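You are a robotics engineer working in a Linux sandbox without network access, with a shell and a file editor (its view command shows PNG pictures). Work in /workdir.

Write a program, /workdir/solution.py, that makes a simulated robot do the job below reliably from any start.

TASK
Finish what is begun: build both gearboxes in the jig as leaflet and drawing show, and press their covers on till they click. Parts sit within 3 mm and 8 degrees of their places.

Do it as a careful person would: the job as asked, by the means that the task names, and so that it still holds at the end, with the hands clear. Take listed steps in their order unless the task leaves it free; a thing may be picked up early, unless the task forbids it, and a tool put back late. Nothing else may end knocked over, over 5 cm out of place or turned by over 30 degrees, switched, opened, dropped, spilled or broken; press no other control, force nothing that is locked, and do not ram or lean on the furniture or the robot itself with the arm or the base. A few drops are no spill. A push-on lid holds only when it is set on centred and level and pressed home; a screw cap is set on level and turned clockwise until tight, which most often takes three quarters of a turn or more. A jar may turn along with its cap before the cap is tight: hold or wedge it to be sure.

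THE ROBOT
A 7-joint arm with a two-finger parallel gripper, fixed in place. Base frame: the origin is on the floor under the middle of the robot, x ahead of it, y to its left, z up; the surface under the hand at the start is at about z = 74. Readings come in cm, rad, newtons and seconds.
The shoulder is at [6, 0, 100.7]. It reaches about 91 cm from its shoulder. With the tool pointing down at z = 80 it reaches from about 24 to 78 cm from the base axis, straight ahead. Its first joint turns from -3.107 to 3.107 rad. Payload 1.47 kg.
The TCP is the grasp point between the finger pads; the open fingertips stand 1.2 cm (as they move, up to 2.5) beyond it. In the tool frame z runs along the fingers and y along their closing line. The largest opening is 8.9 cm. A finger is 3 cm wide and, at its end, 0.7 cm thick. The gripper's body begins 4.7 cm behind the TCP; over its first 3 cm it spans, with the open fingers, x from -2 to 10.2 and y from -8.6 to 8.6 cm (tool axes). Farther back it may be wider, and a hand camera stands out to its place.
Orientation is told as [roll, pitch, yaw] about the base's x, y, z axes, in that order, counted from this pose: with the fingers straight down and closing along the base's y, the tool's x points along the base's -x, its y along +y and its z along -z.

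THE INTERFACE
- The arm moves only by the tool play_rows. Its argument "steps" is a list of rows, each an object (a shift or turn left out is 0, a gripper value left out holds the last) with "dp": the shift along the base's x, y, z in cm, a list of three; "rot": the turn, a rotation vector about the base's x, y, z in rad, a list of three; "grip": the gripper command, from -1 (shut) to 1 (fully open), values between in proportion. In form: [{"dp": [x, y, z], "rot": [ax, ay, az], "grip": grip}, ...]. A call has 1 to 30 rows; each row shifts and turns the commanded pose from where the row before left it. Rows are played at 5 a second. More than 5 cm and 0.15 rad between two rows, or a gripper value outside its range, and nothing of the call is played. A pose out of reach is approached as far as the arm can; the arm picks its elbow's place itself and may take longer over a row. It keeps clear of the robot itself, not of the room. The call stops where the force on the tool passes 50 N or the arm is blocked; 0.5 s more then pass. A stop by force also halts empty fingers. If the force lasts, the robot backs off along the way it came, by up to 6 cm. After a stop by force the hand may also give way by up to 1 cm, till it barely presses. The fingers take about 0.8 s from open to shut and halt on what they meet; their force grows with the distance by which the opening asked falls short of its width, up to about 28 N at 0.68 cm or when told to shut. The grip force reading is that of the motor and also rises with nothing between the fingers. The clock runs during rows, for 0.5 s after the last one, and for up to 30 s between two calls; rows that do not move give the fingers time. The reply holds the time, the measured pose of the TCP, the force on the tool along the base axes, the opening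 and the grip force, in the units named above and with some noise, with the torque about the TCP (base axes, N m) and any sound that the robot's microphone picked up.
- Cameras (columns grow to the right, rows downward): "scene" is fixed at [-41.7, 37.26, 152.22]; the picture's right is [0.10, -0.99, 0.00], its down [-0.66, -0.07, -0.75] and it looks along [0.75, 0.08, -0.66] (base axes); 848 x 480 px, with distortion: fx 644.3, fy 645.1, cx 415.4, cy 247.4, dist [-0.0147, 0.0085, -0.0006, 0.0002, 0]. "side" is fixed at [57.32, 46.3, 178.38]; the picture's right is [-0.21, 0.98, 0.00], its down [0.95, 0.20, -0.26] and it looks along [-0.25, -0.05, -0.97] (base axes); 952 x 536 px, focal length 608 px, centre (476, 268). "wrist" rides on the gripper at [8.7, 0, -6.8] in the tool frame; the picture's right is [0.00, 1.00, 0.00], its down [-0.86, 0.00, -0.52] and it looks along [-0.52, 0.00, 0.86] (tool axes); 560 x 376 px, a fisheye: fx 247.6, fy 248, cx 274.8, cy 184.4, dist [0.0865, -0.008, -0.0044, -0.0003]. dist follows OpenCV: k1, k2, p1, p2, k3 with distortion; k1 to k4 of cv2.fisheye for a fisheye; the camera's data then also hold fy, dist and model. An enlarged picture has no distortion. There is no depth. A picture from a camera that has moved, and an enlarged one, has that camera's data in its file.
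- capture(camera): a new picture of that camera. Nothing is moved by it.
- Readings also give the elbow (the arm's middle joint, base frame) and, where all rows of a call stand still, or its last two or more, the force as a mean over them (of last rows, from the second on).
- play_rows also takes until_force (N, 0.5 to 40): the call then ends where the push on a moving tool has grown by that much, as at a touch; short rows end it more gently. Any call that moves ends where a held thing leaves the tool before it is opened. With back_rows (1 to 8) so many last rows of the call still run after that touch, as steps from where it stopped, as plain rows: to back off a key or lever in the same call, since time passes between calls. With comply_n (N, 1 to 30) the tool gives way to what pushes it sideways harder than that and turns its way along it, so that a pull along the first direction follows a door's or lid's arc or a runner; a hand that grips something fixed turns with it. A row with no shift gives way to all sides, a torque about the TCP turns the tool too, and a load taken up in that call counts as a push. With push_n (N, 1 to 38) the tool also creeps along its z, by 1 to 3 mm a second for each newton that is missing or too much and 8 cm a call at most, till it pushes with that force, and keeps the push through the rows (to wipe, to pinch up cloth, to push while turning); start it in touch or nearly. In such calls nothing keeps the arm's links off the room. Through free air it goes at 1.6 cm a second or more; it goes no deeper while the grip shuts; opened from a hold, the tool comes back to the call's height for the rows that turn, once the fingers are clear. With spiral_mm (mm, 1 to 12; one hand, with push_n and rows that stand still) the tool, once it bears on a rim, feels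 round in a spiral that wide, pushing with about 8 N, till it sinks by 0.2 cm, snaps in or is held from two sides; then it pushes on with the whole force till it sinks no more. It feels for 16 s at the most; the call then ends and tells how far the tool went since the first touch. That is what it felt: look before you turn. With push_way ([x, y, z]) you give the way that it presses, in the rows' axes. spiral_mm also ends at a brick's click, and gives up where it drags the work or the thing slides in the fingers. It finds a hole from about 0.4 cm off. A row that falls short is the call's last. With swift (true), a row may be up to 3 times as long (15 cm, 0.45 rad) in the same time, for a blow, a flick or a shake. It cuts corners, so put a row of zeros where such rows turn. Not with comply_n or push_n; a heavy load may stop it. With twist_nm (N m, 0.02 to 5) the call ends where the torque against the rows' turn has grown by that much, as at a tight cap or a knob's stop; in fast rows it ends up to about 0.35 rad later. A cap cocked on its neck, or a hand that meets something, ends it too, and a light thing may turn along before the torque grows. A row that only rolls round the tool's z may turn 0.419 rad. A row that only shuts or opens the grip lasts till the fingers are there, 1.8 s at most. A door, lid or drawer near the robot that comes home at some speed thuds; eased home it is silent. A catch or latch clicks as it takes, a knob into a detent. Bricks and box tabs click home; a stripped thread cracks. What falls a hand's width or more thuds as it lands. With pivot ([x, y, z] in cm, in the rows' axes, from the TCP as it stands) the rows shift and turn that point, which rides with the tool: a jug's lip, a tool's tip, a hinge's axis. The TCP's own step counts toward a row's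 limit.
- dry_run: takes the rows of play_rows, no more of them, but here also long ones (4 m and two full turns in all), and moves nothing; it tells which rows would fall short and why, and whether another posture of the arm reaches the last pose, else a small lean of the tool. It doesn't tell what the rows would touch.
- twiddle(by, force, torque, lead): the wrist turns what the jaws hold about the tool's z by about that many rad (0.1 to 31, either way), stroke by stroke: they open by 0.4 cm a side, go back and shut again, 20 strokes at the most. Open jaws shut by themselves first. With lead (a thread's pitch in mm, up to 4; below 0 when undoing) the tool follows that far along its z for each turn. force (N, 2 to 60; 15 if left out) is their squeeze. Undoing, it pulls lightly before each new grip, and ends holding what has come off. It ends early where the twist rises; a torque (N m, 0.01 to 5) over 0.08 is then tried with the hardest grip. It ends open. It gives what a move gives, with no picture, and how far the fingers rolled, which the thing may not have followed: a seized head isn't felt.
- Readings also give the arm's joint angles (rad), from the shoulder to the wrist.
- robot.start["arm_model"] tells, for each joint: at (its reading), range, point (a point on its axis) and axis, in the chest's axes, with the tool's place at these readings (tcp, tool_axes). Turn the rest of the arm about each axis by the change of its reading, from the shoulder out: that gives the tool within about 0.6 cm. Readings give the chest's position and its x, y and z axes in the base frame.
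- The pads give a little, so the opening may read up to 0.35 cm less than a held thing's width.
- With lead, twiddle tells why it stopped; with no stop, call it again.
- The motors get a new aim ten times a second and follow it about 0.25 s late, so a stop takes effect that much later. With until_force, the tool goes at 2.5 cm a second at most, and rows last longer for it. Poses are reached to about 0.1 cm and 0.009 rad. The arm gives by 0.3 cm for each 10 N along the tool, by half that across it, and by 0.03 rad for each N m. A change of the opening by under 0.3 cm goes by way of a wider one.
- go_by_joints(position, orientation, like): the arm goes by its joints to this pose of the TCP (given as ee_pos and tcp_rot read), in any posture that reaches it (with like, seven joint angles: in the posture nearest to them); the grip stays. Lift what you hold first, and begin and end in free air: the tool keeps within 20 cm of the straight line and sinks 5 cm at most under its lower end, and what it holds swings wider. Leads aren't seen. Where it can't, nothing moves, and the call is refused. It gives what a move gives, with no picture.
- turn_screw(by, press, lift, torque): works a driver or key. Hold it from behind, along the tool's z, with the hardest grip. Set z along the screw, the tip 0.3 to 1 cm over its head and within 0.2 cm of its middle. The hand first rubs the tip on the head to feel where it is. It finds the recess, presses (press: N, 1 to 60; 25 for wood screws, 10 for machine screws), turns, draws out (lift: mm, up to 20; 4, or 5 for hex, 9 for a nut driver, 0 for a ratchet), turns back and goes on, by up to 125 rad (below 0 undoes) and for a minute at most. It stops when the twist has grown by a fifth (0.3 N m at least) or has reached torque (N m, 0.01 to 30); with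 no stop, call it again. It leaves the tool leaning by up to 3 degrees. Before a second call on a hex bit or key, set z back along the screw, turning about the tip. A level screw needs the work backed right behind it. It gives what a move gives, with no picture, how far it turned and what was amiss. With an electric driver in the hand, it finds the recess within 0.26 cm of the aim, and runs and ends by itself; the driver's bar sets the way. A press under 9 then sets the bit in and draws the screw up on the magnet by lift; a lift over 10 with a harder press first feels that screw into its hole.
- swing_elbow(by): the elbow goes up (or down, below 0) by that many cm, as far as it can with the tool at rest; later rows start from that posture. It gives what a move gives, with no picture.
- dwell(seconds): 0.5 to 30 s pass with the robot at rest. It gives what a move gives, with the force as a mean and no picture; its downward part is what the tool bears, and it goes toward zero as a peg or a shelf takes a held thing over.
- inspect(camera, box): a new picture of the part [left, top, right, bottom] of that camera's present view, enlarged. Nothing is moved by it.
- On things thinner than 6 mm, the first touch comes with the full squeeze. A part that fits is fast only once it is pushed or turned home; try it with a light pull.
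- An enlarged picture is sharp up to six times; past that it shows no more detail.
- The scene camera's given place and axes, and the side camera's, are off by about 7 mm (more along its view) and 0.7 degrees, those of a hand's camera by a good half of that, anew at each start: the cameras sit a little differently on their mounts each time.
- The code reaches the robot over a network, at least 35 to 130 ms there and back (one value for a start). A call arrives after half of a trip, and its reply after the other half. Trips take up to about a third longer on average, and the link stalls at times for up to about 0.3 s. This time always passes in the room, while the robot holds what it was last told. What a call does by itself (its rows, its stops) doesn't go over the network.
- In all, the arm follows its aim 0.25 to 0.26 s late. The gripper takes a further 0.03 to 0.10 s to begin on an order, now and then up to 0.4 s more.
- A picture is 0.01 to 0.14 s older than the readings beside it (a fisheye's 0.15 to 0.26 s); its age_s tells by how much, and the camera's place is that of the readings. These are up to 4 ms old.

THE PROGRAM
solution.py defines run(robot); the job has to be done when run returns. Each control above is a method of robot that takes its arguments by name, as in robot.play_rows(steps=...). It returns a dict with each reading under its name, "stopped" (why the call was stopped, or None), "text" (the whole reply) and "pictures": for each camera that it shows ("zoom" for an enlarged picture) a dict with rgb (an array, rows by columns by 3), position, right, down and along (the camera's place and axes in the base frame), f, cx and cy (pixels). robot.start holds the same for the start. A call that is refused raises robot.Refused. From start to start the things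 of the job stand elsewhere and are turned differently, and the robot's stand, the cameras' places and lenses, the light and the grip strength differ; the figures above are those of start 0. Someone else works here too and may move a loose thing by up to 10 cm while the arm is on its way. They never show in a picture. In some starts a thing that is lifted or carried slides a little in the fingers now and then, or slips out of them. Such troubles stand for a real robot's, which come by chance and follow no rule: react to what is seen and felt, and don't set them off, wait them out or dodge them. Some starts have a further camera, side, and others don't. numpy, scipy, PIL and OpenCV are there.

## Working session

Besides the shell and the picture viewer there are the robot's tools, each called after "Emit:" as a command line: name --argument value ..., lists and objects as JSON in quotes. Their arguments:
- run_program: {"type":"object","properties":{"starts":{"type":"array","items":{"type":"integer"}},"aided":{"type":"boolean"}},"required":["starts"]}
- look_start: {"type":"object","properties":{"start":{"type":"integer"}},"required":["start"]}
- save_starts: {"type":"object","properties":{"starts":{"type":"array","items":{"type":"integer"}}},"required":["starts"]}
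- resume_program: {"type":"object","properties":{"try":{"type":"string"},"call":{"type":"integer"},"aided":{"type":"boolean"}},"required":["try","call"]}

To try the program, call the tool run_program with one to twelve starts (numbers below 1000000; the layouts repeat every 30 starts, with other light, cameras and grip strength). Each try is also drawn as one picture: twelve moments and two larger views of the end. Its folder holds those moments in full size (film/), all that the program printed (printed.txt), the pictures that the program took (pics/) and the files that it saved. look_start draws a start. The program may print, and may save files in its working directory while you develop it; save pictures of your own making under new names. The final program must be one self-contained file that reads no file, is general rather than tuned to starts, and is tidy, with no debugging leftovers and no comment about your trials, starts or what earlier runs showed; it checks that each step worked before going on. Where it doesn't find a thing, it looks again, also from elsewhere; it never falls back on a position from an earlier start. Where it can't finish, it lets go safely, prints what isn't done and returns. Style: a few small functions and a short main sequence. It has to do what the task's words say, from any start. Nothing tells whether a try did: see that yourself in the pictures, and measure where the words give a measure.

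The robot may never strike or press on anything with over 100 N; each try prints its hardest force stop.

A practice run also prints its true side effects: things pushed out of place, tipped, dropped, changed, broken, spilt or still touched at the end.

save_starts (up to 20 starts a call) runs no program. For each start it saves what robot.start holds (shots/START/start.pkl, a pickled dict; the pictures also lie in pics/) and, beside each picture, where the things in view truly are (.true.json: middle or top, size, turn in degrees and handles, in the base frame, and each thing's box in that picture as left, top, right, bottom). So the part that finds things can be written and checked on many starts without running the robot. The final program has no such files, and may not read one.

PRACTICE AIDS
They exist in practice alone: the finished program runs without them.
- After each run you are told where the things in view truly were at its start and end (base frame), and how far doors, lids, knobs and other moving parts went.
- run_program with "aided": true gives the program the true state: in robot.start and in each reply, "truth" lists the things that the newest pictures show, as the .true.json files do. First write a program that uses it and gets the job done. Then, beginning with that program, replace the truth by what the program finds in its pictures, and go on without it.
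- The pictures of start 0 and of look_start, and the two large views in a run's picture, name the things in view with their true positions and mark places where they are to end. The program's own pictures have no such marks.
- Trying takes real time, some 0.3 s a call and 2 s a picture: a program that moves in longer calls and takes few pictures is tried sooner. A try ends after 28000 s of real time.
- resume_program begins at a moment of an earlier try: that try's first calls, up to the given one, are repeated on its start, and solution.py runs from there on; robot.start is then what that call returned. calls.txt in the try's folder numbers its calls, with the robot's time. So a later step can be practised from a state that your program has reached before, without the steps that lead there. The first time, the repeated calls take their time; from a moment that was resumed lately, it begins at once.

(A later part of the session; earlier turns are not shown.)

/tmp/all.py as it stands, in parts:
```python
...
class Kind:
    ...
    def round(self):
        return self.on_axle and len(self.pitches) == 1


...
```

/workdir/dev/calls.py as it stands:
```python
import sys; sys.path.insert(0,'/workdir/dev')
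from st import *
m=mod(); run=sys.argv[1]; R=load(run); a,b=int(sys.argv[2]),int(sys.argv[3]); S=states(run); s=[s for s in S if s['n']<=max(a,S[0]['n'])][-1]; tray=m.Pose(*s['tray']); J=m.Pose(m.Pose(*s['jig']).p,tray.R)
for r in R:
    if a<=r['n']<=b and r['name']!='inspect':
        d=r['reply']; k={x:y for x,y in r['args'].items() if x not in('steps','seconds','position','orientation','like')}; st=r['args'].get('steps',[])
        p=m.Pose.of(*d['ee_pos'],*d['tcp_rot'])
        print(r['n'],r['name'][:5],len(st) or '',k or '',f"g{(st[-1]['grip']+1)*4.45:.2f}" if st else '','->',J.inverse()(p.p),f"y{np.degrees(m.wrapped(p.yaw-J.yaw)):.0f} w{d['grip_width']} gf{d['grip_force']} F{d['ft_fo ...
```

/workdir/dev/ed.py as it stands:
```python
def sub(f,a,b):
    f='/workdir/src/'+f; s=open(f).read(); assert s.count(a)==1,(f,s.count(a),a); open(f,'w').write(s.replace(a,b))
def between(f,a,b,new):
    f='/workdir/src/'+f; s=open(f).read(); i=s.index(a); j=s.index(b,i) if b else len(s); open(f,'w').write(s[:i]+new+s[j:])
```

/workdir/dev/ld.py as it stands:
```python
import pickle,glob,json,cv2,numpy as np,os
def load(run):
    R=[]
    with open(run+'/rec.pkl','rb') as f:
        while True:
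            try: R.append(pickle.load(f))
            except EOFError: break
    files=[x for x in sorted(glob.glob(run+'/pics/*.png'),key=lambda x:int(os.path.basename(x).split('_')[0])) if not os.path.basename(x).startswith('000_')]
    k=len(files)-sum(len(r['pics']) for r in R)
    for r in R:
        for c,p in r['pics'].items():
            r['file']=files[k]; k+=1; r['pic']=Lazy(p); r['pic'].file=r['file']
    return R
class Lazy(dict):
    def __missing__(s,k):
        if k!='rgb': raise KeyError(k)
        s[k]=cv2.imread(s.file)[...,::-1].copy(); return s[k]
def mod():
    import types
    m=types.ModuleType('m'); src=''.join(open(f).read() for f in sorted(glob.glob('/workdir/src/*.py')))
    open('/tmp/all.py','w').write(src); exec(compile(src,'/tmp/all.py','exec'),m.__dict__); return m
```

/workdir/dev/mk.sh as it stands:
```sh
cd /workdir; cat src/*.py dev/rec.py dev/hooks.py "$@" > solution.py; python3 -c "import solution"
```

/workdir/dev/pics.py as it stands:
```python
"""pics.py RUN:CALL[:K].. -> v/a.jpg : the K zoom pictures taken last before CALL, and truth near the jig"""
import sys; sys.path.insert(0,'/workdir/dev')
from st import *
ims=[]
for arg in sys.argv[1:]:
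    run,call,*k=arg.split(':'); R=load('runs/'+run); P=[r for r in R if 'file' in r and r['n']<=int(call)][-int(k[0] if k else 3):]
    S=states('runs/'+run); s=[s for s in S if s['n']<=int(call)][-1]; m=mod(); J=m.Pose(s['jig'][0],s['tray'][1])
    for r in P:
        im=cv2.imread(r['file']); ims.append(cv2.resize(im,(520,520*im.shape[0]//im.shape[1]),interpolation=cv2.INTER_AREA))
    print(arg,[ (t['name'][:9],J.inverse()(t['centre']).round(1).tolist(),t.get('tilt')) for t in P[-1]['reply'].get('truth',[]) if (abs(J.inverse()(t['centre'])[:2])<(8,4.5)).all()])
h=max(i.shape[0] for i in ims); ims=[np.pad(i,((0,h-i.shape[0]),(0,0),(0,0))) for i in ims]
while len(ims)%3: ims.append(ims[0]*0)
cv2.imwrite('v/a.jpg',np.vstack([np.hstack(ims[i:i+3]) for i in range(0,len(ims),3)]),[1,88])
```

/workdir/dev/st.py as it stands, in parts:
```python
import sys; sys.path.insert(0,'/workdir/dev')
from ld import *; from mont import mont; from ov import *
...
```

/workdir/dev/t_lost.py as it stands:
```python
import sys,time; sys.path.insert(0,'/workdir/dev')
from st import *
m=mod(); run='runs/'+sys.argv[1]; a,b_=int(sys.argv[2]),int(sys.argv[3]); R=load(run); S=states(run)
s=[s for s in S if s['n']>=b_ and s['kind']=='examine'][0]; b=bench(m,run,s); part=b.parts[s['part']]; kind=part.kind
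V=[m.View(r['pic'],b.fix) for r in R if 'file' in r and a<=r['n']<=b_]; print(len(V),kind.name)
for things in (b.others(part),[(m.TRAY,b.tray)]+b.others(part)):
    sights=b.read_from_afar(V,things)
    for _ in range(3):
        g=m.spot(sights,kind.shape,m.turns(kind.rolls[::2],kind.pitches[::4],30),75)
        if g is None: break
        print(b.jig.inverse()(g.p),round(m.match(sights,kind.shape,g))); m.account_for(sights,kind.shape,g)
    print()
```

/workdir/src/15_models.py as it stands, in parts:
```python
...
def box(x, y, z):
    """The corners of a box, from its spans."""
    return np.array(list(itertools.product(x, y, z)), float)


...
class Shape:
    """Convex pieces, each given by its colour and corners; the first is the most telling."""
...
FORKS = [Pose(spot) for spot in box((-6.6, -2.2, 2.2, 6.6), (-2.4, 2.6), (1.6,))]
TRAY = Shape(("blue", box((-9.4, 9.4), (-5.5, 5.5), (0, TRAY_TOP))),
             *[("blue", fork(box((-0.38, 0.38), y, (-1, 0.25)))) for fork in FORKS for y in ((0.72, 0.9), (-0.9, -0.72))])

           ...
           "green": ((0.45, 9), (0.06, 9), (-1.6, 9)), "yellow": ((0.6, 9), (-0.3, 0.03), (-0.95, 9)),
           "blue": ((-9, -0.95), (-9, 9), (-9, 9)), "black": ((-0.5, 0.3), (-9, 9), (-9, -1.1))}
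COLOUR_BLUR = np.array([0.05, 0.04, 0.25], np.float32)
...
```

View /workdir/v/a.jpg

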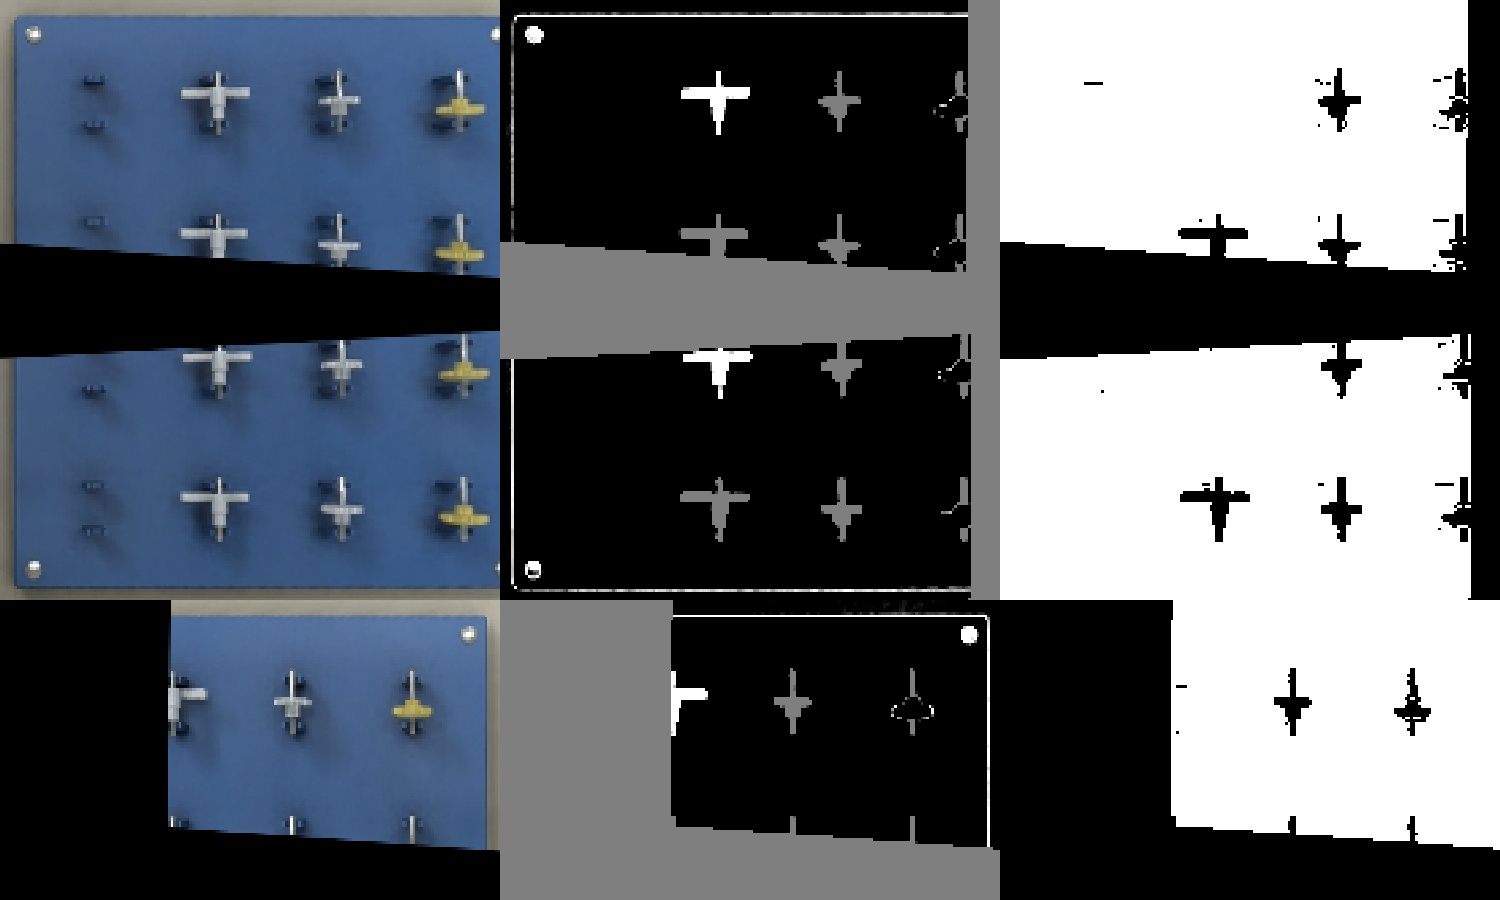

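```bash
cd /workdir && python3 - <<'E'
import sys; sys.path.insert(0,'dev')
from ed import *
sub('15_models.py','TRAY = Shape(("blue", box(','TRAY = Shape(("tray", box(')
sub('15_models.py','*[("blue", fork(box(','*[("tray", fork(box(')
sub('15_models.py','''           "blue": ((-9, -0.95), (-9, 9), (-9, 9)), "black": ((-0.5, 0.3), (-9, 9), (-9, -1.1))}''','''           "blue": ((-9, -0.95), (-9, 9), (-9, 9)), "tray": ((-9, -0.35), (-9, 9), (-9, 9)),
           "black": ((-0.5, 0.3), (-9, 9), (-9, -1.1))}''')
E
timeout 500 python3 dev/t_lost.py 022_start31 333 349; timeout 500 python3 dev/t_lost.py 022_start31 350 373; python3 dev/resume.py runs/022_start30 345 6 1; bash dev/mk.sh dev/res_snip.py; cat runs/022_start30/calls.txt | sed -n '343,347p' | cut -c1-100
```

```text
9 stop pawl

[-23.64   1.28   1.  ] 173

12 stop pawl
[ 4.72 -2.39  1.  ] 172
[ 2.88 -2.13  1.  ] 109
[-0.08 -1.67  1.  ] 37

[-23.41   0.68   1.  ] 161
[ 4.72 -2.39  1.  ] 172
[ 2.88 -2.13  1.  ] 109

state of call 345 rub 33372
343 550.2 s play_rows
344 551.9 s dwell
345 552.0 s inspect
346 555.6 s play_rows
347 557.2 s play_rows
```

Emit:
resume_program --try "022_start30" --call 345 --aided true

```text
start 30: the program ran to its end; ended at 570 s after 16 calls; force stops 0; side effects: none; picture: runs/023_start30/film.png
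truly, at the start (base frame, cm): housing half middle [35.9, 37.2, 75.4], turned -45.0 degrees; can motor middle [13.8, 33.8, 74.8], turned 77.0 degrees; crown wheel middle [18.9, 59.8, 75.6], turned -45.0 degrees; stop pawl middle [22.0, 56.6, 75.5], turned -45.0 degrees; step wheel middle [25.1, 53.5, 75.6], turned -45.0 degrees; cam wheel middle [28.2, 50.4, 75.6], turned -45.0 degrees; slide rack middle [20.3, 36.7, 74.3], turned -49.0 degrees; housing half middle [32.8, 34.1, 75.4], turned -45.0 degrees; can motor middle [39.3, 17.6, 74.8], turned -145.0 degrees; crown wheel middle [15.3, 56.2, 75.6], turned -45.0 degrees; stop pawl middle [18.5, 53.1, 75.5], turned -45.0 degrees; step wheel middle [21.6, 50.0, 75.6], turned -45.0 degrees; cam wheel middle [24.7, 46.9, 75.6], turned -45.0 degrees; slide rack middle [37.4, 44.1, 74.3], turned -121.0 degrees; housing cover middle [26.6, 26.8, 74.5], turned -8.0 degrees; housing cover middle [44.6, 6.5, 74.5], turned -58.0 degrees
truly, at the end (base frame, cm): housing half middle [36.0, 37.2, 75.4], turned -45.0 degrees; can motor middle [33.4, 40.0, 75.9], turned -44.0 degrees; crown wheel middle [34.8, 38.5, 75.8], turned -45.0 degrees; stop pawl middle [33.1, 34.0, 75.7], turned -45.0 degrees; step wheel middle [35.5, 37.8, 75.8], turned -45.0 degrees; cam wheel middle [28.2, 50.4, 75.6], turned -45.0 degrees; slide rack middle [20.3, 36.7, 74.3], turned -49.0 degrees; housing half middle [33.0, 34.1, 75.4], turned -45.0 degrees; can motor middle [30.3, 36.8, 75.9], turned -45.0 degrees; crown wheel middle [31.7, 35.5, 76.1], turned -45.0 degrees; stop pawl middle [36.3, 37.1, 75.7], turned -45.0 degrees; step wheel middle [21.6, 50.0, 75.6], turned -45.0 degrees; cam wheel middle [24.7, 46.9, 75.6], turned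 -45.0 degrees; slide rack middle [37.4, 44.1, 74.3], turned -121.0 degrees; housing cover middle [26.6, 26.8, 74.5], turned -8.0 degrees; housing cover middle [44.6, 6.5, 74.5], turned -58.0 degrees
Stopped, as the test is over. Not done: step wheel 2, cam wheel 1, cam wheel 2, rack 1, rack 2, cover 1, cover 2
```

```bash
cd /workdir && cut -c1-160 runs/023_start30/log.txt; python3 dev/calls.py runs/023_start30 1 16 | cut -c1-140; python3 dev/pics.py 023_start30:16 | cut -c1-800
```

```text
[0 550s] install step wheel 0
[4 557s]   felt step wheel 0.03
[13 566s]   measure step wheel [-0.63  2.34  1.91] y0 tilt 0 like 0.38 1s err 0.1 z1.8 t90
[13 566s]   housing [0.19 2.37 0.  ] y0 0.2 err [0.04 0.12]
[13 566s]   near step wheel [-0.06 -0.02  0.11] [ 0. -0. -0.]
[14 570s] end 6
1 play_ 5  g1.55 -> [0.25 2.33 6.46] y0 w1.51 gf0.0 F[0.4, -0.1, -0.1] 
2 play_ 6 {'until_force': 5} g1.55 -> [0.46 2.37 4.61] y0 w1.51 gf0.1 F[-0.4, -0.1, 0.5] 
3 play_ 4  g1.55 -> [0.44 2.38 4.52] y0 w1.51 gf0.2 F[-1.0, -2.3, 9.5] 
4 play_ 2  g1.55 -> [0.2  2.29 6.1 ] y0 w1.51 gf0.0 F[-0.1, 0.4, -0.5] 
5 play_ 5  g1.55 -> [7.36 2.12 7.98] y0 w1.51 gf0.0 F[0.2, -0.5, 0.0] 
6 dwell    -> [7.32 2.12 7.96] y0 w1.51 gf0.1 F[0.3, -0.6, -0.5] 
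8 play_ 3  g1.55 -> [ 2.14 -2.91  8.1 ] y0 w1.51 gf0.0 F[-0.3, 0.0, 0.1] 
9 dwell    -> [ 2.18 -2.9   8.09] y0 w1.51 gf0.1 F[-0.1, 0.0, 0.2] 
11 play_ 4  g1.55 -> [2.5  7.22 8.27] y0 w1.51 gf0.1 F[-0.3, 0.7, 0.6] 
12 dwell    -> [2.5  7.22 8.27] y0 w1.51 gf0.2 F[-0.3, 0.8, 0.9] 
14 play_ 4  g1.55 -> [ 2.34  7.22 17.92] y0 w1.51 gf0.0 F[0.6, 1.0, -0.5] 
023_start30:16 [('housing h', [0.2, 2.2, 1.4], 0), ('can motor', [-3.7, 2.4, 1.9], 0), ('crown whe', [-1.6, 2.3, 1.8], 90), ('stop pawl', [0.4, -2.1, 1.7], 90), ('step whee', [-0.6, 2.3, 1.8], 90), ('housing h', [0.2, -2.1, 1.4], 0), ('can motor', [-3.6, -2.1, 1.9], 0), ('crown whe', [-1.7, -2.0, 2.1], 90), ('stop pawl', [0.4, 2.4, 1.7], 90)]
```

View /workdir/v/a.jpg

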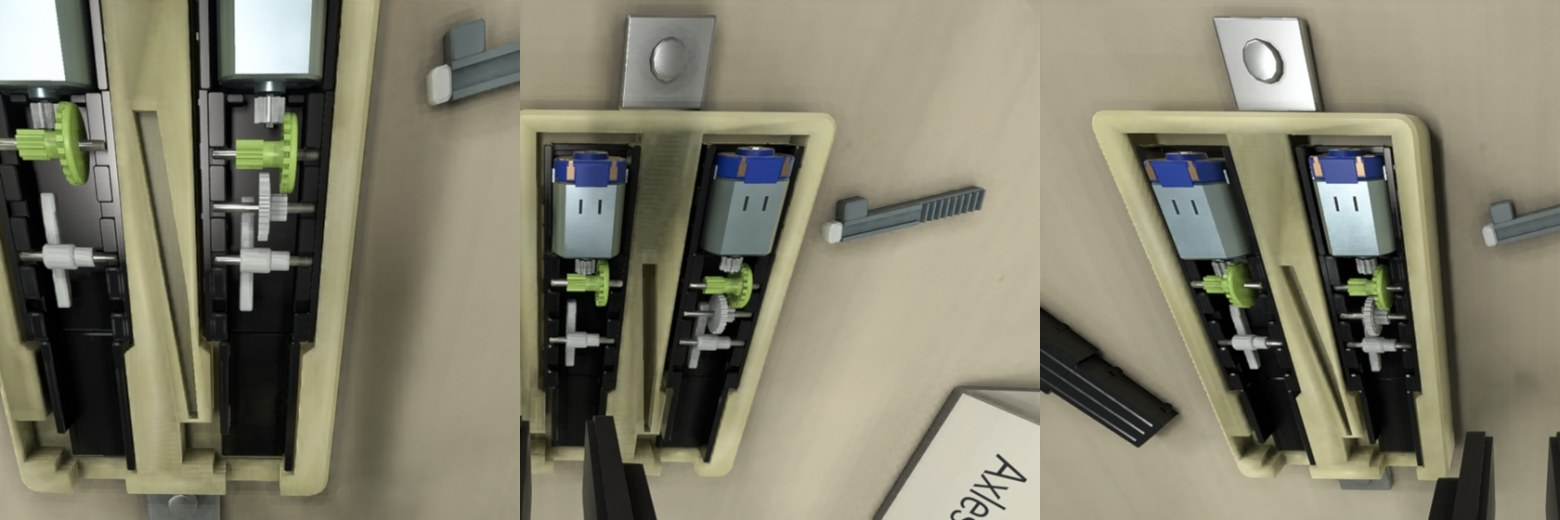

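```bash
cd /workdir && ls runs/023_start30/pics | wc -l; ls runs/023_start30/pics | tail -12; ls runs/023_start30/film; diff <(head -345 runs/022_start30/calls.txt) <(head -345 runs/023_start30/calls.txt) | head -20; python3 - <<'E'
import sys; sys.path.insert(0,'/workdir/dev')
from st import *
R=load('runs/022_start30')
print([ (r['n'],r['reply']['ee_pos']) for r in R if 343<=r['n']<=345 and 'ee_pos' in r['reply']])
R=load('runs/023_start30')
for r in R[:5]: print(r['n'],r['reply']['text'][:420].replace('\n',' | '), [ (np.round(s['dp'],2).tolist()) for s in r['args'].get('steps',[])])
E
```

```text
10
386_zoom.json
386_zoom.png
388_wrist.json
388_wrist.png
395_zoom.json
395_zoom.png
398_zoom.json
398_zoom.png
401_zoom.json
401_zoom.png
00_0s.png
01_30s.png
02_49s.png
03_86s.png
04_139s.png
05_175s.png
06_209s.png
07_259s.png
08_320s.png
09_397s.png
10_469s.png
11_570s.png
5,345c5,345
< 5 12.4 s play_rows
< 6 14.0 s dwell
< 7 14.1 s inspect
< 8 15.4 s play_rows
< 9 17.0 s dwell
< 10 17.1 s inspect
< 11 18.7 s play_rows
< 12 20.3 s dwell
< 13 20.4 s inspect
< 14 21.6 s play_rows
< 15 23.2 s dwell
< 16 23.3 s inspect
< 17 29.9 s play_rows
< 18 30.8 s play_rows
< 19 32.5 s play_rows
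< 20 34.1 s dwell
< 21 34.2 s inspect
< 22 35.5 s play_rows
< 23 37.1 s dwell
[(343, [41.06, 39.53, 82.46]), (344, [41.04, 39.5, 82.45])]
1 time: 552.4 | ee_pos: [36.13, 37.19, 80.46] | tcp_rot: [-0.004, 0.002, -0.777] | ft_force: [0.4, -0.1, -0.1] | moment: [-0.01, -0.02, 0.02] | grip_width: 1.51 | grip_force: 0.0 | joint angles: [0.63, 0.29, 0.262, 2.197, -0.115, 0.67, -1.393] | elbow: [15.92, 9.07, 127.24] | joints allow a turn about the tool's z of: [5.236, -2.269] | chest position: [0.0, 0.01, 100.72] | chest axes: [[1.0, 0.0, 0.0], [0.0, 1.0, -0.0001], [0.0, 0.0001, 1.0 [[0.0, 0.0, 0.0], [0.0, 0.0, 0.0], [-2.39, -1.19, -0.95], [-2.39, -1.19, -0.94], [0.0, 0.0, 0.0]]
2 time: 554.2 | ee_pos: [36.3, 37.07, 78.61] | tcp_rot: [-0.004, 0.002, -0.777] | ft_force: [-0.4, -0.1, 0.5] | moment: [0.04, 0.02, 0.02] | grip_width: 1.51 | grip_force: 0.1 | joint angles: [0.632, 0.333, 0.253, 2.203, -0.136, 0.623, -1.382] | elbow: [16.77, 9.4, 126.58] | joints allow a turn about the tool's z of: [5.236, -2.269] | chest position: [0.0, 0.01, 100.72] | chest axes: [[1.0, 0.0, 0.0], [0.0, 1.0, 0.0], [0.0, 0.0, 1.0]] [[0.0, 0.0, -0.34], [0.0, 0.0, -0.34], [0.0, 0.0, -0.34], [0.0, 0.0, -0.34], [0.0, 0.0, -0.34], [0.0, 0.0, 0.0]]
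3 time: 555.6 | ee_pos: [36.3, 37.09, 78.52] | tcp_rot: [-0.002, 0.0, -0.778] | ft_force: [-1.0, -2.3, 9.5] | moment: [-0.12, 0.02, -0.03] | grip_width: 1.51 | grip_force: 0.2 | joint angles: [0.634, 0.337, 0.251, 2.203, -0.141, 0.618, -1.375] | elbow: [16.94, 9.67, 126.87] | joints allow a turn about the tool's z of: [5.236, -2.269] | chest position: [-0.01, -0.01, 100.72] | chest axes: [[1.0, 0.0, 0.0001], [0.0, 1.0, 0.0002], [-0.0001, -0 [[0.0, 0.0, -0.15], [0.0, 0.0, -0.15], [0.0, 0.0, -0.15], [0.0, 0.0, 0.0]]
4 time: 556.6 | ee_pos: [36.06, 37.2, 80.1] | tcp_rot: [-0.003, 0.002, -0.777] | ft_force: [-0.1, 0.4, -0.5] | moment: [0.02, 0.01, 0.02] | grip_width: 1.51 | grip_force: 0.0 | joint angles: [0.627, 0.298, 0.265, 2.201, -0.122, 0.66, -1.388] | elbow: [16.32, 8.91, 127.05] | joints allow a turn about the tool's z of: [5.236, -2.269] | chest position: [0.0, 0.01, 100.72] | chest axes: [[1.0, 0.0, 0.0], [0.0, 1.0, 0.0], [0.0, 0.0, 1.0]] [[0.0, 0.0, 2.15], [0.0, 0.0, 0.0]]
5 time: 558.2 | ee_pos: [41.01, 32.02, 81.98] | tcp_rot: [-0.003, 0.003, -0.777] | ft_force: [0.2, -0.5, 0.0] | moment: [-0.01, 0.02, -0.02] | grip_width: 1.51 | grip_force: 0.0 | joint angles: [0.506, 0.244, 0.237, 2.206, -0.084, 0.703, -1.564] | elbow: [15.79, 6.78, 128.07] | joints allow a turn about the tool's z of: [5.411, -1.571] | chest position: [0.0, 0.01, 100.72] | chest axes: [[1.0, 0.0, 0.0], [0.0, 1.0, 0.0], [0.0, 0.0, 1.0]] [[0.0, 0.0, 0.0], [0.0, 0.0, 0.0], [2.53, -2.47, 0.91], [2.53, -2.47, 0.91], [0.0, 0.0, 0.0]]
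```

```bash
cd /workdir && bash dev/mk.sh
```

```text
(no output)
```

Emit:
run_program --starts '[40,41,42,43,44,45,46,47,48,49]' --aided true

```text
start 40: the program ran to its end; ended at 1036 s after 673 calls; force stops 0; side effects: none; picture: runs/024_start40/film.png
truly, at the start (base frame, cm): housing half middle [39.5, 33.7, 75.4], turned -45.0 degrees; can motor middle [38.5, 41.3, 74.8], turned 31.0 degrees; crown wheel middle [22.4, 56.2, 75.6], turned -45.0 degrees; stop pawl middle [25.5, 53.1, 75.5], turned -45.0 degrees; step wheel middle [28.6, 50.0, 75.6], turned -45.0 degrees; cam wheel middle [31.8, 46.9, 75.6], turned -45.0 degrees; slide rack middle [49.0, 34.1, 74.3], turned 108.0 degrees; housing half middle [36.4, 30.6, 75.4], turned -45.0 degrees; can motor middle [30.1, 28.4, 74.8], turned -101.0 degrees; crown wheel middle [18.9, 52.7, 75.6], turned -45.0 degrees; stop pawl middle [22.0, 49.6, 75.5], turned -45.0 degrees; step wheel middle [25.1, 46.5, 75.6], turned -45.0 degrees; cam wheel middle [28.2, 43.3, 75.6], turned -45.0 degrees; slide rack middle [28.0, 21.6, 74.3], turned -99.0 degrees; housing cover middle [42.2, 14.7, 74.5], turned -142.0 degrees; housing cover middle [52.8, 21.9, 74.5], turned -28.0 degrees
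truly, at the end (base frame, cm): housing half middle [39.7, 33.7, 75.4], turned -45.0 degrees; can motor middle [33.9, 33.2, 75.9], turned -45.0 degrees; crown wheel middle [35.5, 31.7, 75.8], turned 134.0 degrees; stop pawl middle [36.8, 30.3, 75.7], turned -45.0 degrees; step wheel middle [36.1, 31.0, 75.8], turned -45.0 degrees; cam wheel middle [37.6, 29.6, 75.8], turned -45.0 degrees; slide rack middle [39.5, 27.3, 75.4], turned -45.0 degrees; housing half middle [36.6, 30.5, 75.4], turned -45.0 degrees; can motor middle [37.0, 36.4, 75.9], turned -45.0 degrees; crown wheel middle [38.5, 34.8, 75.8], turned -45.0 degrees; stop pawl middle [39.9, 33.4, 75.7], turned -45.0 degrees; step wheel middle [39.2, 34.1, 75.8], turned -45.0 degrees; cam wheel middle [40.6, 32.7, 75.8], turned -45.0 degrees; slide rack middle [43.0, 30.2, 75.4], turned -45.0 degrees; housing cover middle [36.6, 30.5, 76.5], turned -45.0 degrees; housing cover middle [39.7, 33.7, 76.5], turned -45.0 degrees
Both gearboxes are built, and their covers have clicked on.

start 41: the program ran to its end; ended at 1042 s after 666 calls; force stops 0; side effects: none; picture: runs/024_start41/film.png
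truly, at the start (base frame, cm): housing half middle [43.0, 30.2, 75.4], turned -45.0 degrees; can motor middle [40.9, 39.5, 74.8], turned 97.0 degrees; crown wheel middle [26.0, 52.7, 75.6], turned -45.0 degrees; stop pawl middle [29.1, 49.6, 75.5], turned -45.0 degrees; step wheel middle [32.2, 46.5, 75.6], turned -45.0 degrees; cam wheel middle [35.3, 43.3, 75.6], turned -45.0 degrees; slide rack middle [38.7, 20.7, 74.3], turned -30.0 degrees; housing half middle [39.9, 27.1, 75.4], turned -45.0 degrees; can motor middle [29.5, 29.7, 74.8], turned 109.0 degrees; crown wheel middle [22.4, 49.1, 75.6], turned -45.0 degrees; stop pawl middle [25.5, 46.0, 75.5], turned -45.0 degrees; step wheel middle [28.6, 42.9, 75.6], turned -45.0 degrees; cam wheel middle [31.8, 39.8, 75.6], turned -45.0 degrees; slide rack middle [67.1, 7.0, 74.3], turned -178.0 degrees; housing cover middle [54.4, 28.3, 74.5], turned 160.0 degrees; housing cover middle [53.3, 5.2, 74.5], turned -100.0 degrees
truly, at the end (base frame, cm): housing half middle [43.1, 30.3, 75.4], turned -45.0 degrees; can motor middle [40.4, 33.0, 75.9], turned -44.0 degrees; crown wheel middle [41.9, 31.5, 75.8], turned -46.0 degrees; stop pawl middle [40.3, 26.8, 75.7], turned -45.0 degrees; step wheel middle [39.6, 27.5, 75.8], turned -45.0 degrees; cam wheel middle [43.9, 29.4, 75.8], turned -44.0 degrees; slide rack middle [43.3, 23.6, 75.4], turned -46.0 degrees; housing half middle [40.1, 27.0, 75.4], turned -45.0 degrees; can motor middle [37.5, 29.7, 75.9], turned -45.0 degrees; crown wheel middle [38.9, 28.2, 75.8], turned -45.0 degrees; stop pawl middle [43.3, 30.1, 75.7], turned -44.0 degrees; step wheel middle [42.5, 30.8, 75.8], turned -45.0 degrees; cam wheel middle [41.0, 26.0, 75.8], turned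 -45.0 degrees; slide rack middle [46.1, 27.1, 75.4], turned -45.0 degrees; housing cover middle [40.1, 27.0, 76.5], turned -45.0 degrees; housing cover middle [43.1, 30.3, 76.5], turned -45.0 degrees
Both gearboxes are built, and their covers have clicked on.

start 42: the program ran to its end; ended at 1245 s after 801 calls; force stops 0; side effects: none; picture: runs/024_start42/film.png
truly, at the start (base frame, cm): housing half middle [50.1, 30.2, 75.4], turned -45.0 degrees; can motor middle [15.3, 48.7, 74.8], turned -70.0 degrees; crown wheel middle [33.0, 52.7, 75.6], turned -45.0 degrees; stop pawl middle [36.1, 49.6, 75.5], turned -45.0 degrees; step wheel middle [39.3, 46.4, 75.6], turned -45.0 degrees; cam wheel middle [42.4, 43.3, 75.6], turned -45.0 degrees; slide rack middle [55.6, 17.2, 74.3], turned 159.0 degrees; housing half middle [47.0, 27.1, 75.4], turned -45.0 degrees; can motor middle [15.4, 37.0, 74.8], turned -4.0 degrees; crown wheel middle [29.5, 49.1, 75.6], turned -45.0 degrees; stop pawl middle [32.6, 46.0, 75.5], turned -45.0 degrees; step wheel middle [35.7, 42.9, 75.6], turned -45.0 degrees; cam wheel middle [38.8, 39.8, 75.6], turned -45.0 degrees; slide rack middle [50.9, 3.9, 74.3], turned 25.0 degrees; housing cover middle [42.1, 15.0, 74.5], turned 99.0 degrees; housing cover middle [79.0, 5.3, 74.5], turned 29.0 degrees
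truly, at the end (base frame, cm): housing half middle [50.3, 30.1, 75.4], turned -45.0 degrees; can motor middle [47.5, 32.8, 75.9], turned -45.0 degrees; crown wheel middle [46.0, 28.1, 75.8], turned -45.0 degrees; stop pawl middle [47.4, 26.8, 75.7], turned -45.0 degrees; step wheel middle [46.7, 27.5, 75.8], turned -45.0 degrees; cam wheel middle [48.1, 26.0, 75.8], turned -45.0 degrees; slide rack middle [53.3, 26.9, 75.4], turned -45.0 degrees; housing half middle [47.2, 27.0, 75.4], turned -45.0 degrees; can motor middle [44.5, 29.6, 75.9], turned -45.0 degrees; crown wheel middle [49.0, 31.3, 75.8], turned -45.0 degrees; stop pawl middle [50.5, 30.0, 75.7], turned -45.0 degrees; step wheel middle [49.8, 30.6, 75.8], turned -45.0 degrees; cam wheel middle [51.2, 29.2, 75.8], turned -45.0 degrees; slide rack middle [50.4, 23.7, 75.4], turned -45.0 degrees; housing cover middle [47.2, 27.0, 76.5], turned -45.0 degrees; housing cover middle [50.3, 30.1, 76.5], turned -45.0 degrees
Both gearboxes are built, and their covers have clicked on.

start 43: the program ran to its end; ended at 1100 s after 699 calls; force stops 0; side effects: none; picture: runs/024_start43/film.png
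truly, at the start (base frame, cm): housing half middle [46.6, 40.8, 75.4], turned -45.0 degrees; can motor middle [40.4, 48.7, 74.8], turned 31.0 degrees; crown wheel middle [29.5, 63.3, 75.6], turned -45.0 degrees; stop pawl middle [32.6, 60.2, 75.5], turned -45.0 degrees; step wheel middle [35.7, 57.1, 75.6], turned -45.0 degrees; cam wheel middle [38.8, 53.9, 75.6], turned -45.0 degrees; slide rack middle [64.2, 11.5, 74.3], turned 140.0 degrees; housing half middle [43.4, 37.7, 75.4], turned -45.0 degrees; can motor middle [34.8, 35.7, 74.8], turned 57.0 degrees; crown wheel middle [26.0, 59.7, 75.6], turned -45.0 degrees; stop pawl middle [29.1, 56.6, 75.5], turned -45.0 degrees; step wheel middle [32.2, 53.5, 75.6], turned -45.0 degrees; cam wheel middle [35.3, 50.4, 75.6], turned -45.0 degrees; slide rack middle [52.2, 18.8, 74.3], turned -63.0 degrees; housing cover middle [43.6, 25.9, 74.5], turned 176.0 degrees; housing cover middle [61.3, 30.6, 74.5], turned 88.0 degrees
truly, at the end (base frame, cm): housing half middle [46.8, 40.7, 75.4], turned -45.0 degrees; can motor middle [41.0, 40.3, 75.9], turned -45.0 degrees; crown wheel middle [42.4, 38.7, 75.8], turned -46.0 degrees; stop pawl middle [43.8, 37.3, 75.7], turned -46.0 degrees; step wheel middle [43.1, 38.0, 75.8], turned -45.0 degrees; cam wheel middle [47.7, 39.7, 75.8], turned -45.0 degrees; slide rack middle [46.8, 34.5, 75.4], turned -45.0 degrees; housing half middle [43.6, 37.6, 75.4], turned -45.0 degrees; can motor middle [44.0, 43.4, 75.8], turned -45.0 degrees; crown wheel middle [45.6, 41.9, 75.8], turned -47.0 degrees; stop pawl middle [46.9, 40.5, 75.7], turned -45.0 degrees; step wheel middle [46.3, 41.2, 75.8], turned -45.0 degrees; cam wheel middle [44.5, 36.6, 75.8], turned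 -45.0 degrees; slide rack middle [49.9, 37.4, 75.4], turned -45.0 degrees; housing cover middle [46.8, 40.7, 76.5], turned -45.0 degrees; housing cover middle [43.6, 37.6, 76.5], turned -45.0 degrees
Both gearboxes are built, and their covers have clicked on.

start 44: the program ran to its end; ended at 1101 s after 726 calls; force stops 0; side effects: none; picture: runs/024_start44/film.png
truly, at the start (base frame, cm): housing half middle [46.8, -4.1, 75.4], turned -90.0 degrees; can motor middle [36.7, -1.2, 74.8], turned -21.0 degrees; crown wheel middle [50.6, 23.9, 75.6], turned -90.0 degrees; stop pawl middle [50.6, 19.5, 75.5], turned -90.0 degrees; step wheel middle [50.6, 15.1, 75.6], turned -90.0 degrees; cam wheel middle [50.6, 10.7, 75.6], turned -90.0 degrees; slide rack middle [36.0, -7.7, 74.3], turned 172.0 degrees; housing half middle [42.4, -4.1, 75.4], turned -90.0 degrees; can motor middle [37.7, 6.9, 74.8], turned -123.0 degrees; crown wheel middle [45.6, 23.9, 75.6], turned -90.0 degrees; stop pawl middle [45.6, 19.5, 75.5], turned -90.0 degrees; step wheel middle [45.6, 15.1, 75.6], turned -90.0 degrees; cam wheel middle [45.6, 10.7, 75.6], turned -90.0 degrees; slide rack middle [55.1, -21.7, 74.3], turned -76.0 degrees; housing cover middle [40.8, -19.8, 74.5], turned -110.0 degrees; housing cover middle [33.5, -34.9, 74.5], turned 139.0 degrees
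truly, at the end (base frame, cm): housing half middle [46.8, -4.0, 75.4], turned -90.0 degrees; can motor middle [46.9, -0.2, 75.9], turned -90.0 degrees; crown wheel middle [46.8, -2.3, 75.8], turned -91.0 degrees; stop pawl middle [42.5, -4.3, 75.7], turned -90.0 degrees; step wheel middle [42.5, -3.4, 75.8], turned -90.0 degrees; cam wheel middle [46.7, -5.3, 75.8], turned -90.0 degrees; slide rack middle [42.4, -8.5, 75.4], turned -90.0 degrees; housing half middle [42.4, -4.0, 75.4], turned -90.0 degrees; can motor middle [42.5, -0.3, 75.9], turned -90.0 degrees; crown wheel middle [42.5, -2.4, 75.8], turned -90.0 degrees; stop pawl middle [46.7, -4.3, 75.7], turned -90.0 degrees; step wheel middle [46.8, -3.3, 75.8], turned -90.0 degrees; cam wheel middle [42.4, -5.4, 75.8], turned -89.0 degrees; slide rack middle [46.7, -8.4, 75.4], turned -90.0 degrees; housing cover middle [46.8, -4.0, 76.5], turned -90.0 degrees; housing cover middle [42.4, -4.0, 76.5], turned -90.0 degrees
Both gearboxes are built, and their covers have clicked on.

start 45: the program ran to its end; ended at 1091 s after 711 calls; force stops 0; side effects: none; picture: runs/024_start45/film.png
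truly, at the start (base frame, cm): housing half middle [53.6, 33.7, 75.4], turned -45.0 degrees; can motor middle [49.2, 51.4, 74.8], turned -156.0 degrees; crown wheel middle [36.6, 56.2, 75.6], turned -45.0 degrees; stop pawl middle [39.7, 53.1, 75.5], turned -45.0 degrees; step wheel middle [42.8, 50.0, 75.6], turned -45.0 degrees; cam wheel middle [45.9, 46.9, 75.6], turned -45.0 degrees; slide rack middle [51.3, 10.4, 74.3], turned -142.0 degrees; housing half middle [50.5, 30.6, 75.4], turned -45.0 degrees; can motor middle [28.0, 34.6, 74.8], turned -40.0 degrees; crown wheel middle [33.0, 52.7, 75.6], turned -45.0 degrees; stop pawl middle [36.1, 49.6, 75.5], turned -45.0 degrees; step wheel middle [39.3, 46.4, 75.6], turned -45.0 degrees; cam wheel middle [42.4, 43.3, 75.6], turned -45.0 degrees; slide rack middle [51.0, 24.0, 74.3], turned -35.0 degrees; housing cover middle [62.5, 20.5, 74.5], turned -137.0 degrees; housing cover middle [69.6, 0.5, 74.5], turned -78.0 degrees
truly, at the end (base frame, cm): housing half middle [53.5, 33.7, 75.4], turned -45.0 degrees; can motor middle [47.9, 33.4, 75.9], turned -45.0 degrees; stop pawl middle [50.7, 30.4, 75.7], turned -45.0 degrees; slide rack middle [53.5, 27.5, 75.4], turned -45.0 degrees; housing half middle [50.6, 30.6, 75.4], turned -45.0 degrees; can motor middle [50.7, 36.3, 75.9], turned -45.0 degrees; crown wheel middle [49.4, 31.9, 75.8], turned -46.0 degrees; stop pawl middle [53.7, 33.5, 75.7], turned -45.0 degrees; slide rack middle [56.5, 30.5, 75.4], turned -45.0 degrees; housing cover middle [53.5, 33.7, 76.5], turned -45.0 degrees; housing cover middle [50.6, 30.6, 76.5], turned -45.0 degrees; gearbox drawing middle [85.2, 31.9, 87.3], turned -44.0 degrees; gearbox leaflet middle [53.2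, 68.7, 87.3], turned -49.0 degrees
Both gearboxes are built, and their covers have clicked on.

start 46: the program ran to its end; ended at 1160 s after 728 calls; force stops 0; side effects: none; picture: runs/024_start46/film.png
truly, at the start (base frame, cm): housing half middle [57.2, 30.2, 75.4], turned -45.0 degrees; can motor middle [49.1, 35.9, 74.8], turned 55.0 degrees; crown wheel middle [40.1, 52.7, 75.6], turned -45.0 degrees; stop pawl middle [43.2, 49.6, 75.5], turned -45.0 degrees; step wheel middle [46.3, 46.4, 75.6], turned -45.0 degrees; cam wheel middle [49.4, 43.3, 75.6], turned -45.0 degrees; slide rack middle [75.3, 1.0, 74.3], turned 174.0 degrees; housing half middle [54.0, 27.0, 75.4], turned -45.0 degrees; can motor middle [48.0, 19.9, 74.8], turned -166.0 degrees; crown wheel middle [36.6, 49.1, 75.6], turned -45.0 degrees; stop pawl middle [39.7, 46.0, 75.5], turned -45.0 degrees; step wheel middle [42.8, 42.9, 75.6], turned -45.0 degrees; cam wheel middle [45.9, 39.8, 75.6], turned -45.0 degrees; slide rack middle [71.4, 23.3, 74.3], turned -47.0 degrees; housing cover middle [60.1, 12.6, 74.5], turned -88.0 degrees; housing cover middle [74.6, 7.8, 74.5], turned -138.0 degrees
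truly, at the end (base frame, cm): housing half middle [57.2, 30.1, 75.4], turned -45.0 degrees; can motor middle [54.5, 32.8, 75.9], turned -45.0 degrees; crown wheel middle [52.9, 28.2, 75.8], turned -45.0 degrees; stop pawl middle [54.3, 26.8, 75.7], turned -45.0 degrees; step wheel middle [56.7, 30.7, 75.8], turned -45.0 degrees; cam wheel middle [58.2, 29.2, 75.8], turned -45.0 degrees; slide rack middle [57.3, 23.7, 75.4], turned -45.0 degrees; housing half middle [54.2, 27.0, 75.4], turned -45.0 degrees; can motor middle [51.5, 29.8, 75.9], turned -46.0 degrees; crown wheel middle [55.9, 31.3, 75.8], turned -45.0 degrees; stop pawl middle [57.4, 30.0, 75.7], turned -45.0 degrees; step wheel middle [53.6, 27.5, 75.8], turned -45.0 degrees; cam wheel middle [55.0, 26.1, 75.8], turned -45.0 degrees; slide rack middle [60.2, 27.0, 75.4], turned -45.0 degrees; housing cover middle [57.2, 30.1, 76.5], turned -45.0 degrees; housing cover middle [54.2, 27.0, 76.5], turned -45.0 degrees
Both gearboxes are built, and their covers have clicked on.

start 47: the program ran to its end; ended at 1084 s after 699 calls; force stops 0; side effects: none; picture: runs/024_start47/film.png
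truly, at the start (base frame, cm): housing half middle [43.0, 44.3, 75.4], turned -45.0 degrees; can motor middle [28.0, 49.1, 74.8], turned 135.0 degrees; crown wheel middle [26.0, 66.8, 75.6], turned -45.0 degrees; stop pawl middle [29.1, 63.7, 75.5], turned -45.0 degrees; step wheel middle [32.2, 60.6, 75.6], turned -45.0 degrees; cam wheel middle [35.3, 57.5, 75.6], turned -45.0 degrees; slide rack middle [66.4, 27.2, 74.3], turned 1.0 degrees; housing half middle [39.9, 41.2, 75.4], turned -45.0 degrees; can motor middle [14.1, 47.5, 74.8], turned 141.0 degrees; crown wheel middle [22.4, 63.3, 75.6], turned -45.0 degrees; stop pawl middle [25.5, 60.2, 75.5], turned -45.0 degrees; step wheel middle [28.6, 57.1, 75.6], turned -45.0 degrees; cam wheel middle [31.7, 54.0, 75.6], turned -45.0 degrees; slide rack middle [51.8, 28.9, 74.3], turned -30.0 degrees; housing cover middle [42.0, 25.8, 74.5], turned 90.0 degrees; housing cover middle [61.0, 12.3, 74.5], turned -91.0 degrees
truly, at the end (base frame, cm): housing half middle [43.2, 44.3, 75.4], turned -45.0 degrees; can motor middle [40.6, 47.0, 75.9], turned -45.0 degrees; crown wheel middle [42.0, 45.6, 75.8], turned -45.0 degrees; stop pawl middle [43.4, 44.2, 75.7], turned -44.0 degrees; step wheel middle [39.6, 41.6, 75.8], turned -45.0 degrees; cam wheel middle [41.0, 40.2, 75.8], turned -45.0 degrees; slide rack middle [43.2, 37.8, 75.4], turned -44.0 degrees; housing half middle [40.1, 41.2, 75.4], turned -45.0 degrees; can motor middle [37.4, 43.9, 75.9], turned -45.0 degrees; crown wheel middle [38.9, 42.3, 75.8], turned -45.0 degrees; stop pawl middle [40.3, 40.9, 75.7], turned -45.0 degrees; step wheel middle [42.7, 44.9, 75.8], turned -45.0 degrees; cam wheel middle [44.1, 43.5, 75.8], turned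 -45.0 degrees; slide rack middle [46.4, 41.2, 75.4], turned -45.0 degrees; housing cover middle [40.1, 41.2, 76.5], turned -45.0 degrees; housing cover middle [43.2, 44.3, 76.5], turned -45.0 degrees
Both gearboxes are built, and their covers have clicked on.

start 48: the program ran to its end; ended at 1124 s after 711 calls; force stops 0; side effects: none; picture: runs/024_start48/film.png
truly, at the start (base frame, cm): housing half middle [43.0, 30.2, 75.4], turned -45.0 degrees; can motor middle [19.9, 41.2, 74.8], turned -142.0 degrees; crown wheel middle [26.0, 52.7, 75.6], turned -45.0 degrees; stop pawl middle [29.1, 49.6, 75.5], turned -45.0 degrees; step wheel middle [32.2, 46.5, 75.6], turned -45.0 degrees; cam wheel middle [35.3, 43.3, 75.6], turned -45.0 degrees; slide rack middle [46.6, 34.1, 74.3], turned -39.0 degrees; housing half middle [39.9, 27.1, 75.4], turned -45.0 degrees; can motor middle [25.5, 39.5, 74.8], turned 105.0 degrees; crown wheel middle [22.4, 49.1, 75.6], turned -45.0 degrees; stop pawl middle [25.5, 46.0, 75.5], turned -45.0 degrees; step wheel middle [28.6, 42.9, 75.6], turned -45.0 degrees; cam wheel middle [31.8, 39.8, 75.6], turned -45.0 degrees; slide rack middle [63.5, 7.2, 74.3], turned 131.0 degrees; housing cover middle [52.1, 22.7, 74.5], turned -109.0 degrees; housing cover middle [38.6, 15.3, 74.5], turned -69.0 degrees
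truly, at the end (base frame, cm): housing half middle [43.1, 30.2, 75.4], turned -45.0 degrees; can motor middle [37.3, 29.8, 75.9], turned -46.0 degrees; crown wheel middle [38.8, 28.3, 75.8], turned -45.0 degrees; stop pawl middle [43.4, 30.1, 75.7], turned -45.0 degrees; step wheel middle [42.6, 30.7, 75.8], turned -45.0 degrees; cam wheel middle [44.1, 29.3, 75.8], turned -45.0 degrees; slide rack middle [43.1, 24.1, 75.4], turned -44.0 degrees; housing half middle [40.0, 27.1, 75.4], turned -45.0 degrees; can motor middle [40.5, 33.0, 75.9], turned -45.0 degrees; crown wheel middle [41.9, 31.4, 75.8], turned -44.0 degrees; stop pawl middle [40.2, 27.0, 75.7], turned -45.0 degrees; step wheel middle [39.6, 27.7, 75.8], turned -45.0 degrees; cam wheel middle [40.9, 26.3, 75.8], turned -44.0 degrees; slide rack middle [46.3, 27.1, 75.4], turned -46.0 degrees; housing cover middle [43.1, 30.2, 76.5], turned -45.0 degrees; housing cover middle [40.0, 27.1, 76.5], turned -45.0 degrees
Both gearboxes are built, and their covers have clicked on.

start 49: the program ran to its end; ended at 1121 s after 725 calls; force stops 0; side effects: none; picture: runs/024_start49/film.png
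truly, at the start (base frame, cm): housing half middle [39.5, 40.8, 75.4], turned -45.0 degrees; can motor middle [25.2, 42.0, 74.8], turned -29.0 degrees; crown wheel middle [22.4, 63.3, 75.6], turned -45.0 degrees; stop pawl middle [25.5, 60.2, 75.5], turned -45.0 degrees; step wheel middle [28.6, 57.1, 75.6], turned -45.0 degrees; cam wheel middle [31.7, 54.0, 75.6], turned -45.0 degrees; slide rack middle [31.0, 30.8, 74.3], turned 85.0 degrees; housing half middle [36.4, 37.7, 75.4], turned -45.0 degrees; can motor middle [43.7, 47.2, 74.8], turned 143.0 degrees; crown wheel middle [18.9, 59.8, 75.6], turned -45.0 degrees; stop pawl middle [22.0, 56.6, 75.5], turned -45.0 degrees; step wheel middle [25.1, 53.5, 75.6], turned -45.0 degrees; cam wheel middle [28.2, 50.4, 75.6], turned -45.0 degrees; slide rack middle [54.8, 12.8, 74.3], turned 46.0 degrees; housing cover middle [21.8, 35.0, 74.5], turned 99.0 degrees; housing cover middle [60.8, 5.7, 74.5], turned 23.0 degrees
truly, at the end (base frame, cm): housing half middle [39.7, 40.7, 75.4], turned -45.0 degrees; can motor middle [33.6, 40.6, 76.0], turned -46.0 degrees; crown wheel middle [38.5, 41.9, 75.8], turned -45.0 degrees; stop pawl middle [36.6, 37.6, 75.7], turned -45.0 degrees; slide rack middle [42.9, 37.4, 75.4], turned -45.0 degrees; housing half middle [36.4, 37.8, 75.4], turned -45.0 degrees; can motor middle [37.1, 43.4, 75.9], turned -46.0 degrees; crown wheel middle [35.2, 39.0, 75.8], turned -45.0 degrees; stop pawl middle [40.0, 40.5, 75.7], turned -45.0 degrees; slide rack middle [39.5, 34.7, 75.4], turned -45.0 degrees; housing cover middle [39.7, 40.7, 76.5], turned -45.0 degrees; housing cover middle [36.4, 37.8, 76.5], turned -45.0 degrees; gearbox drawing middle [73.2, 35.3, 87.3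], turned -28.0 degrees; gearbox leaflet middle [39.4, 76.6, 87.3], turned -46.0 degrees
Both gearboxes are built, and their covers have clicked on.
```

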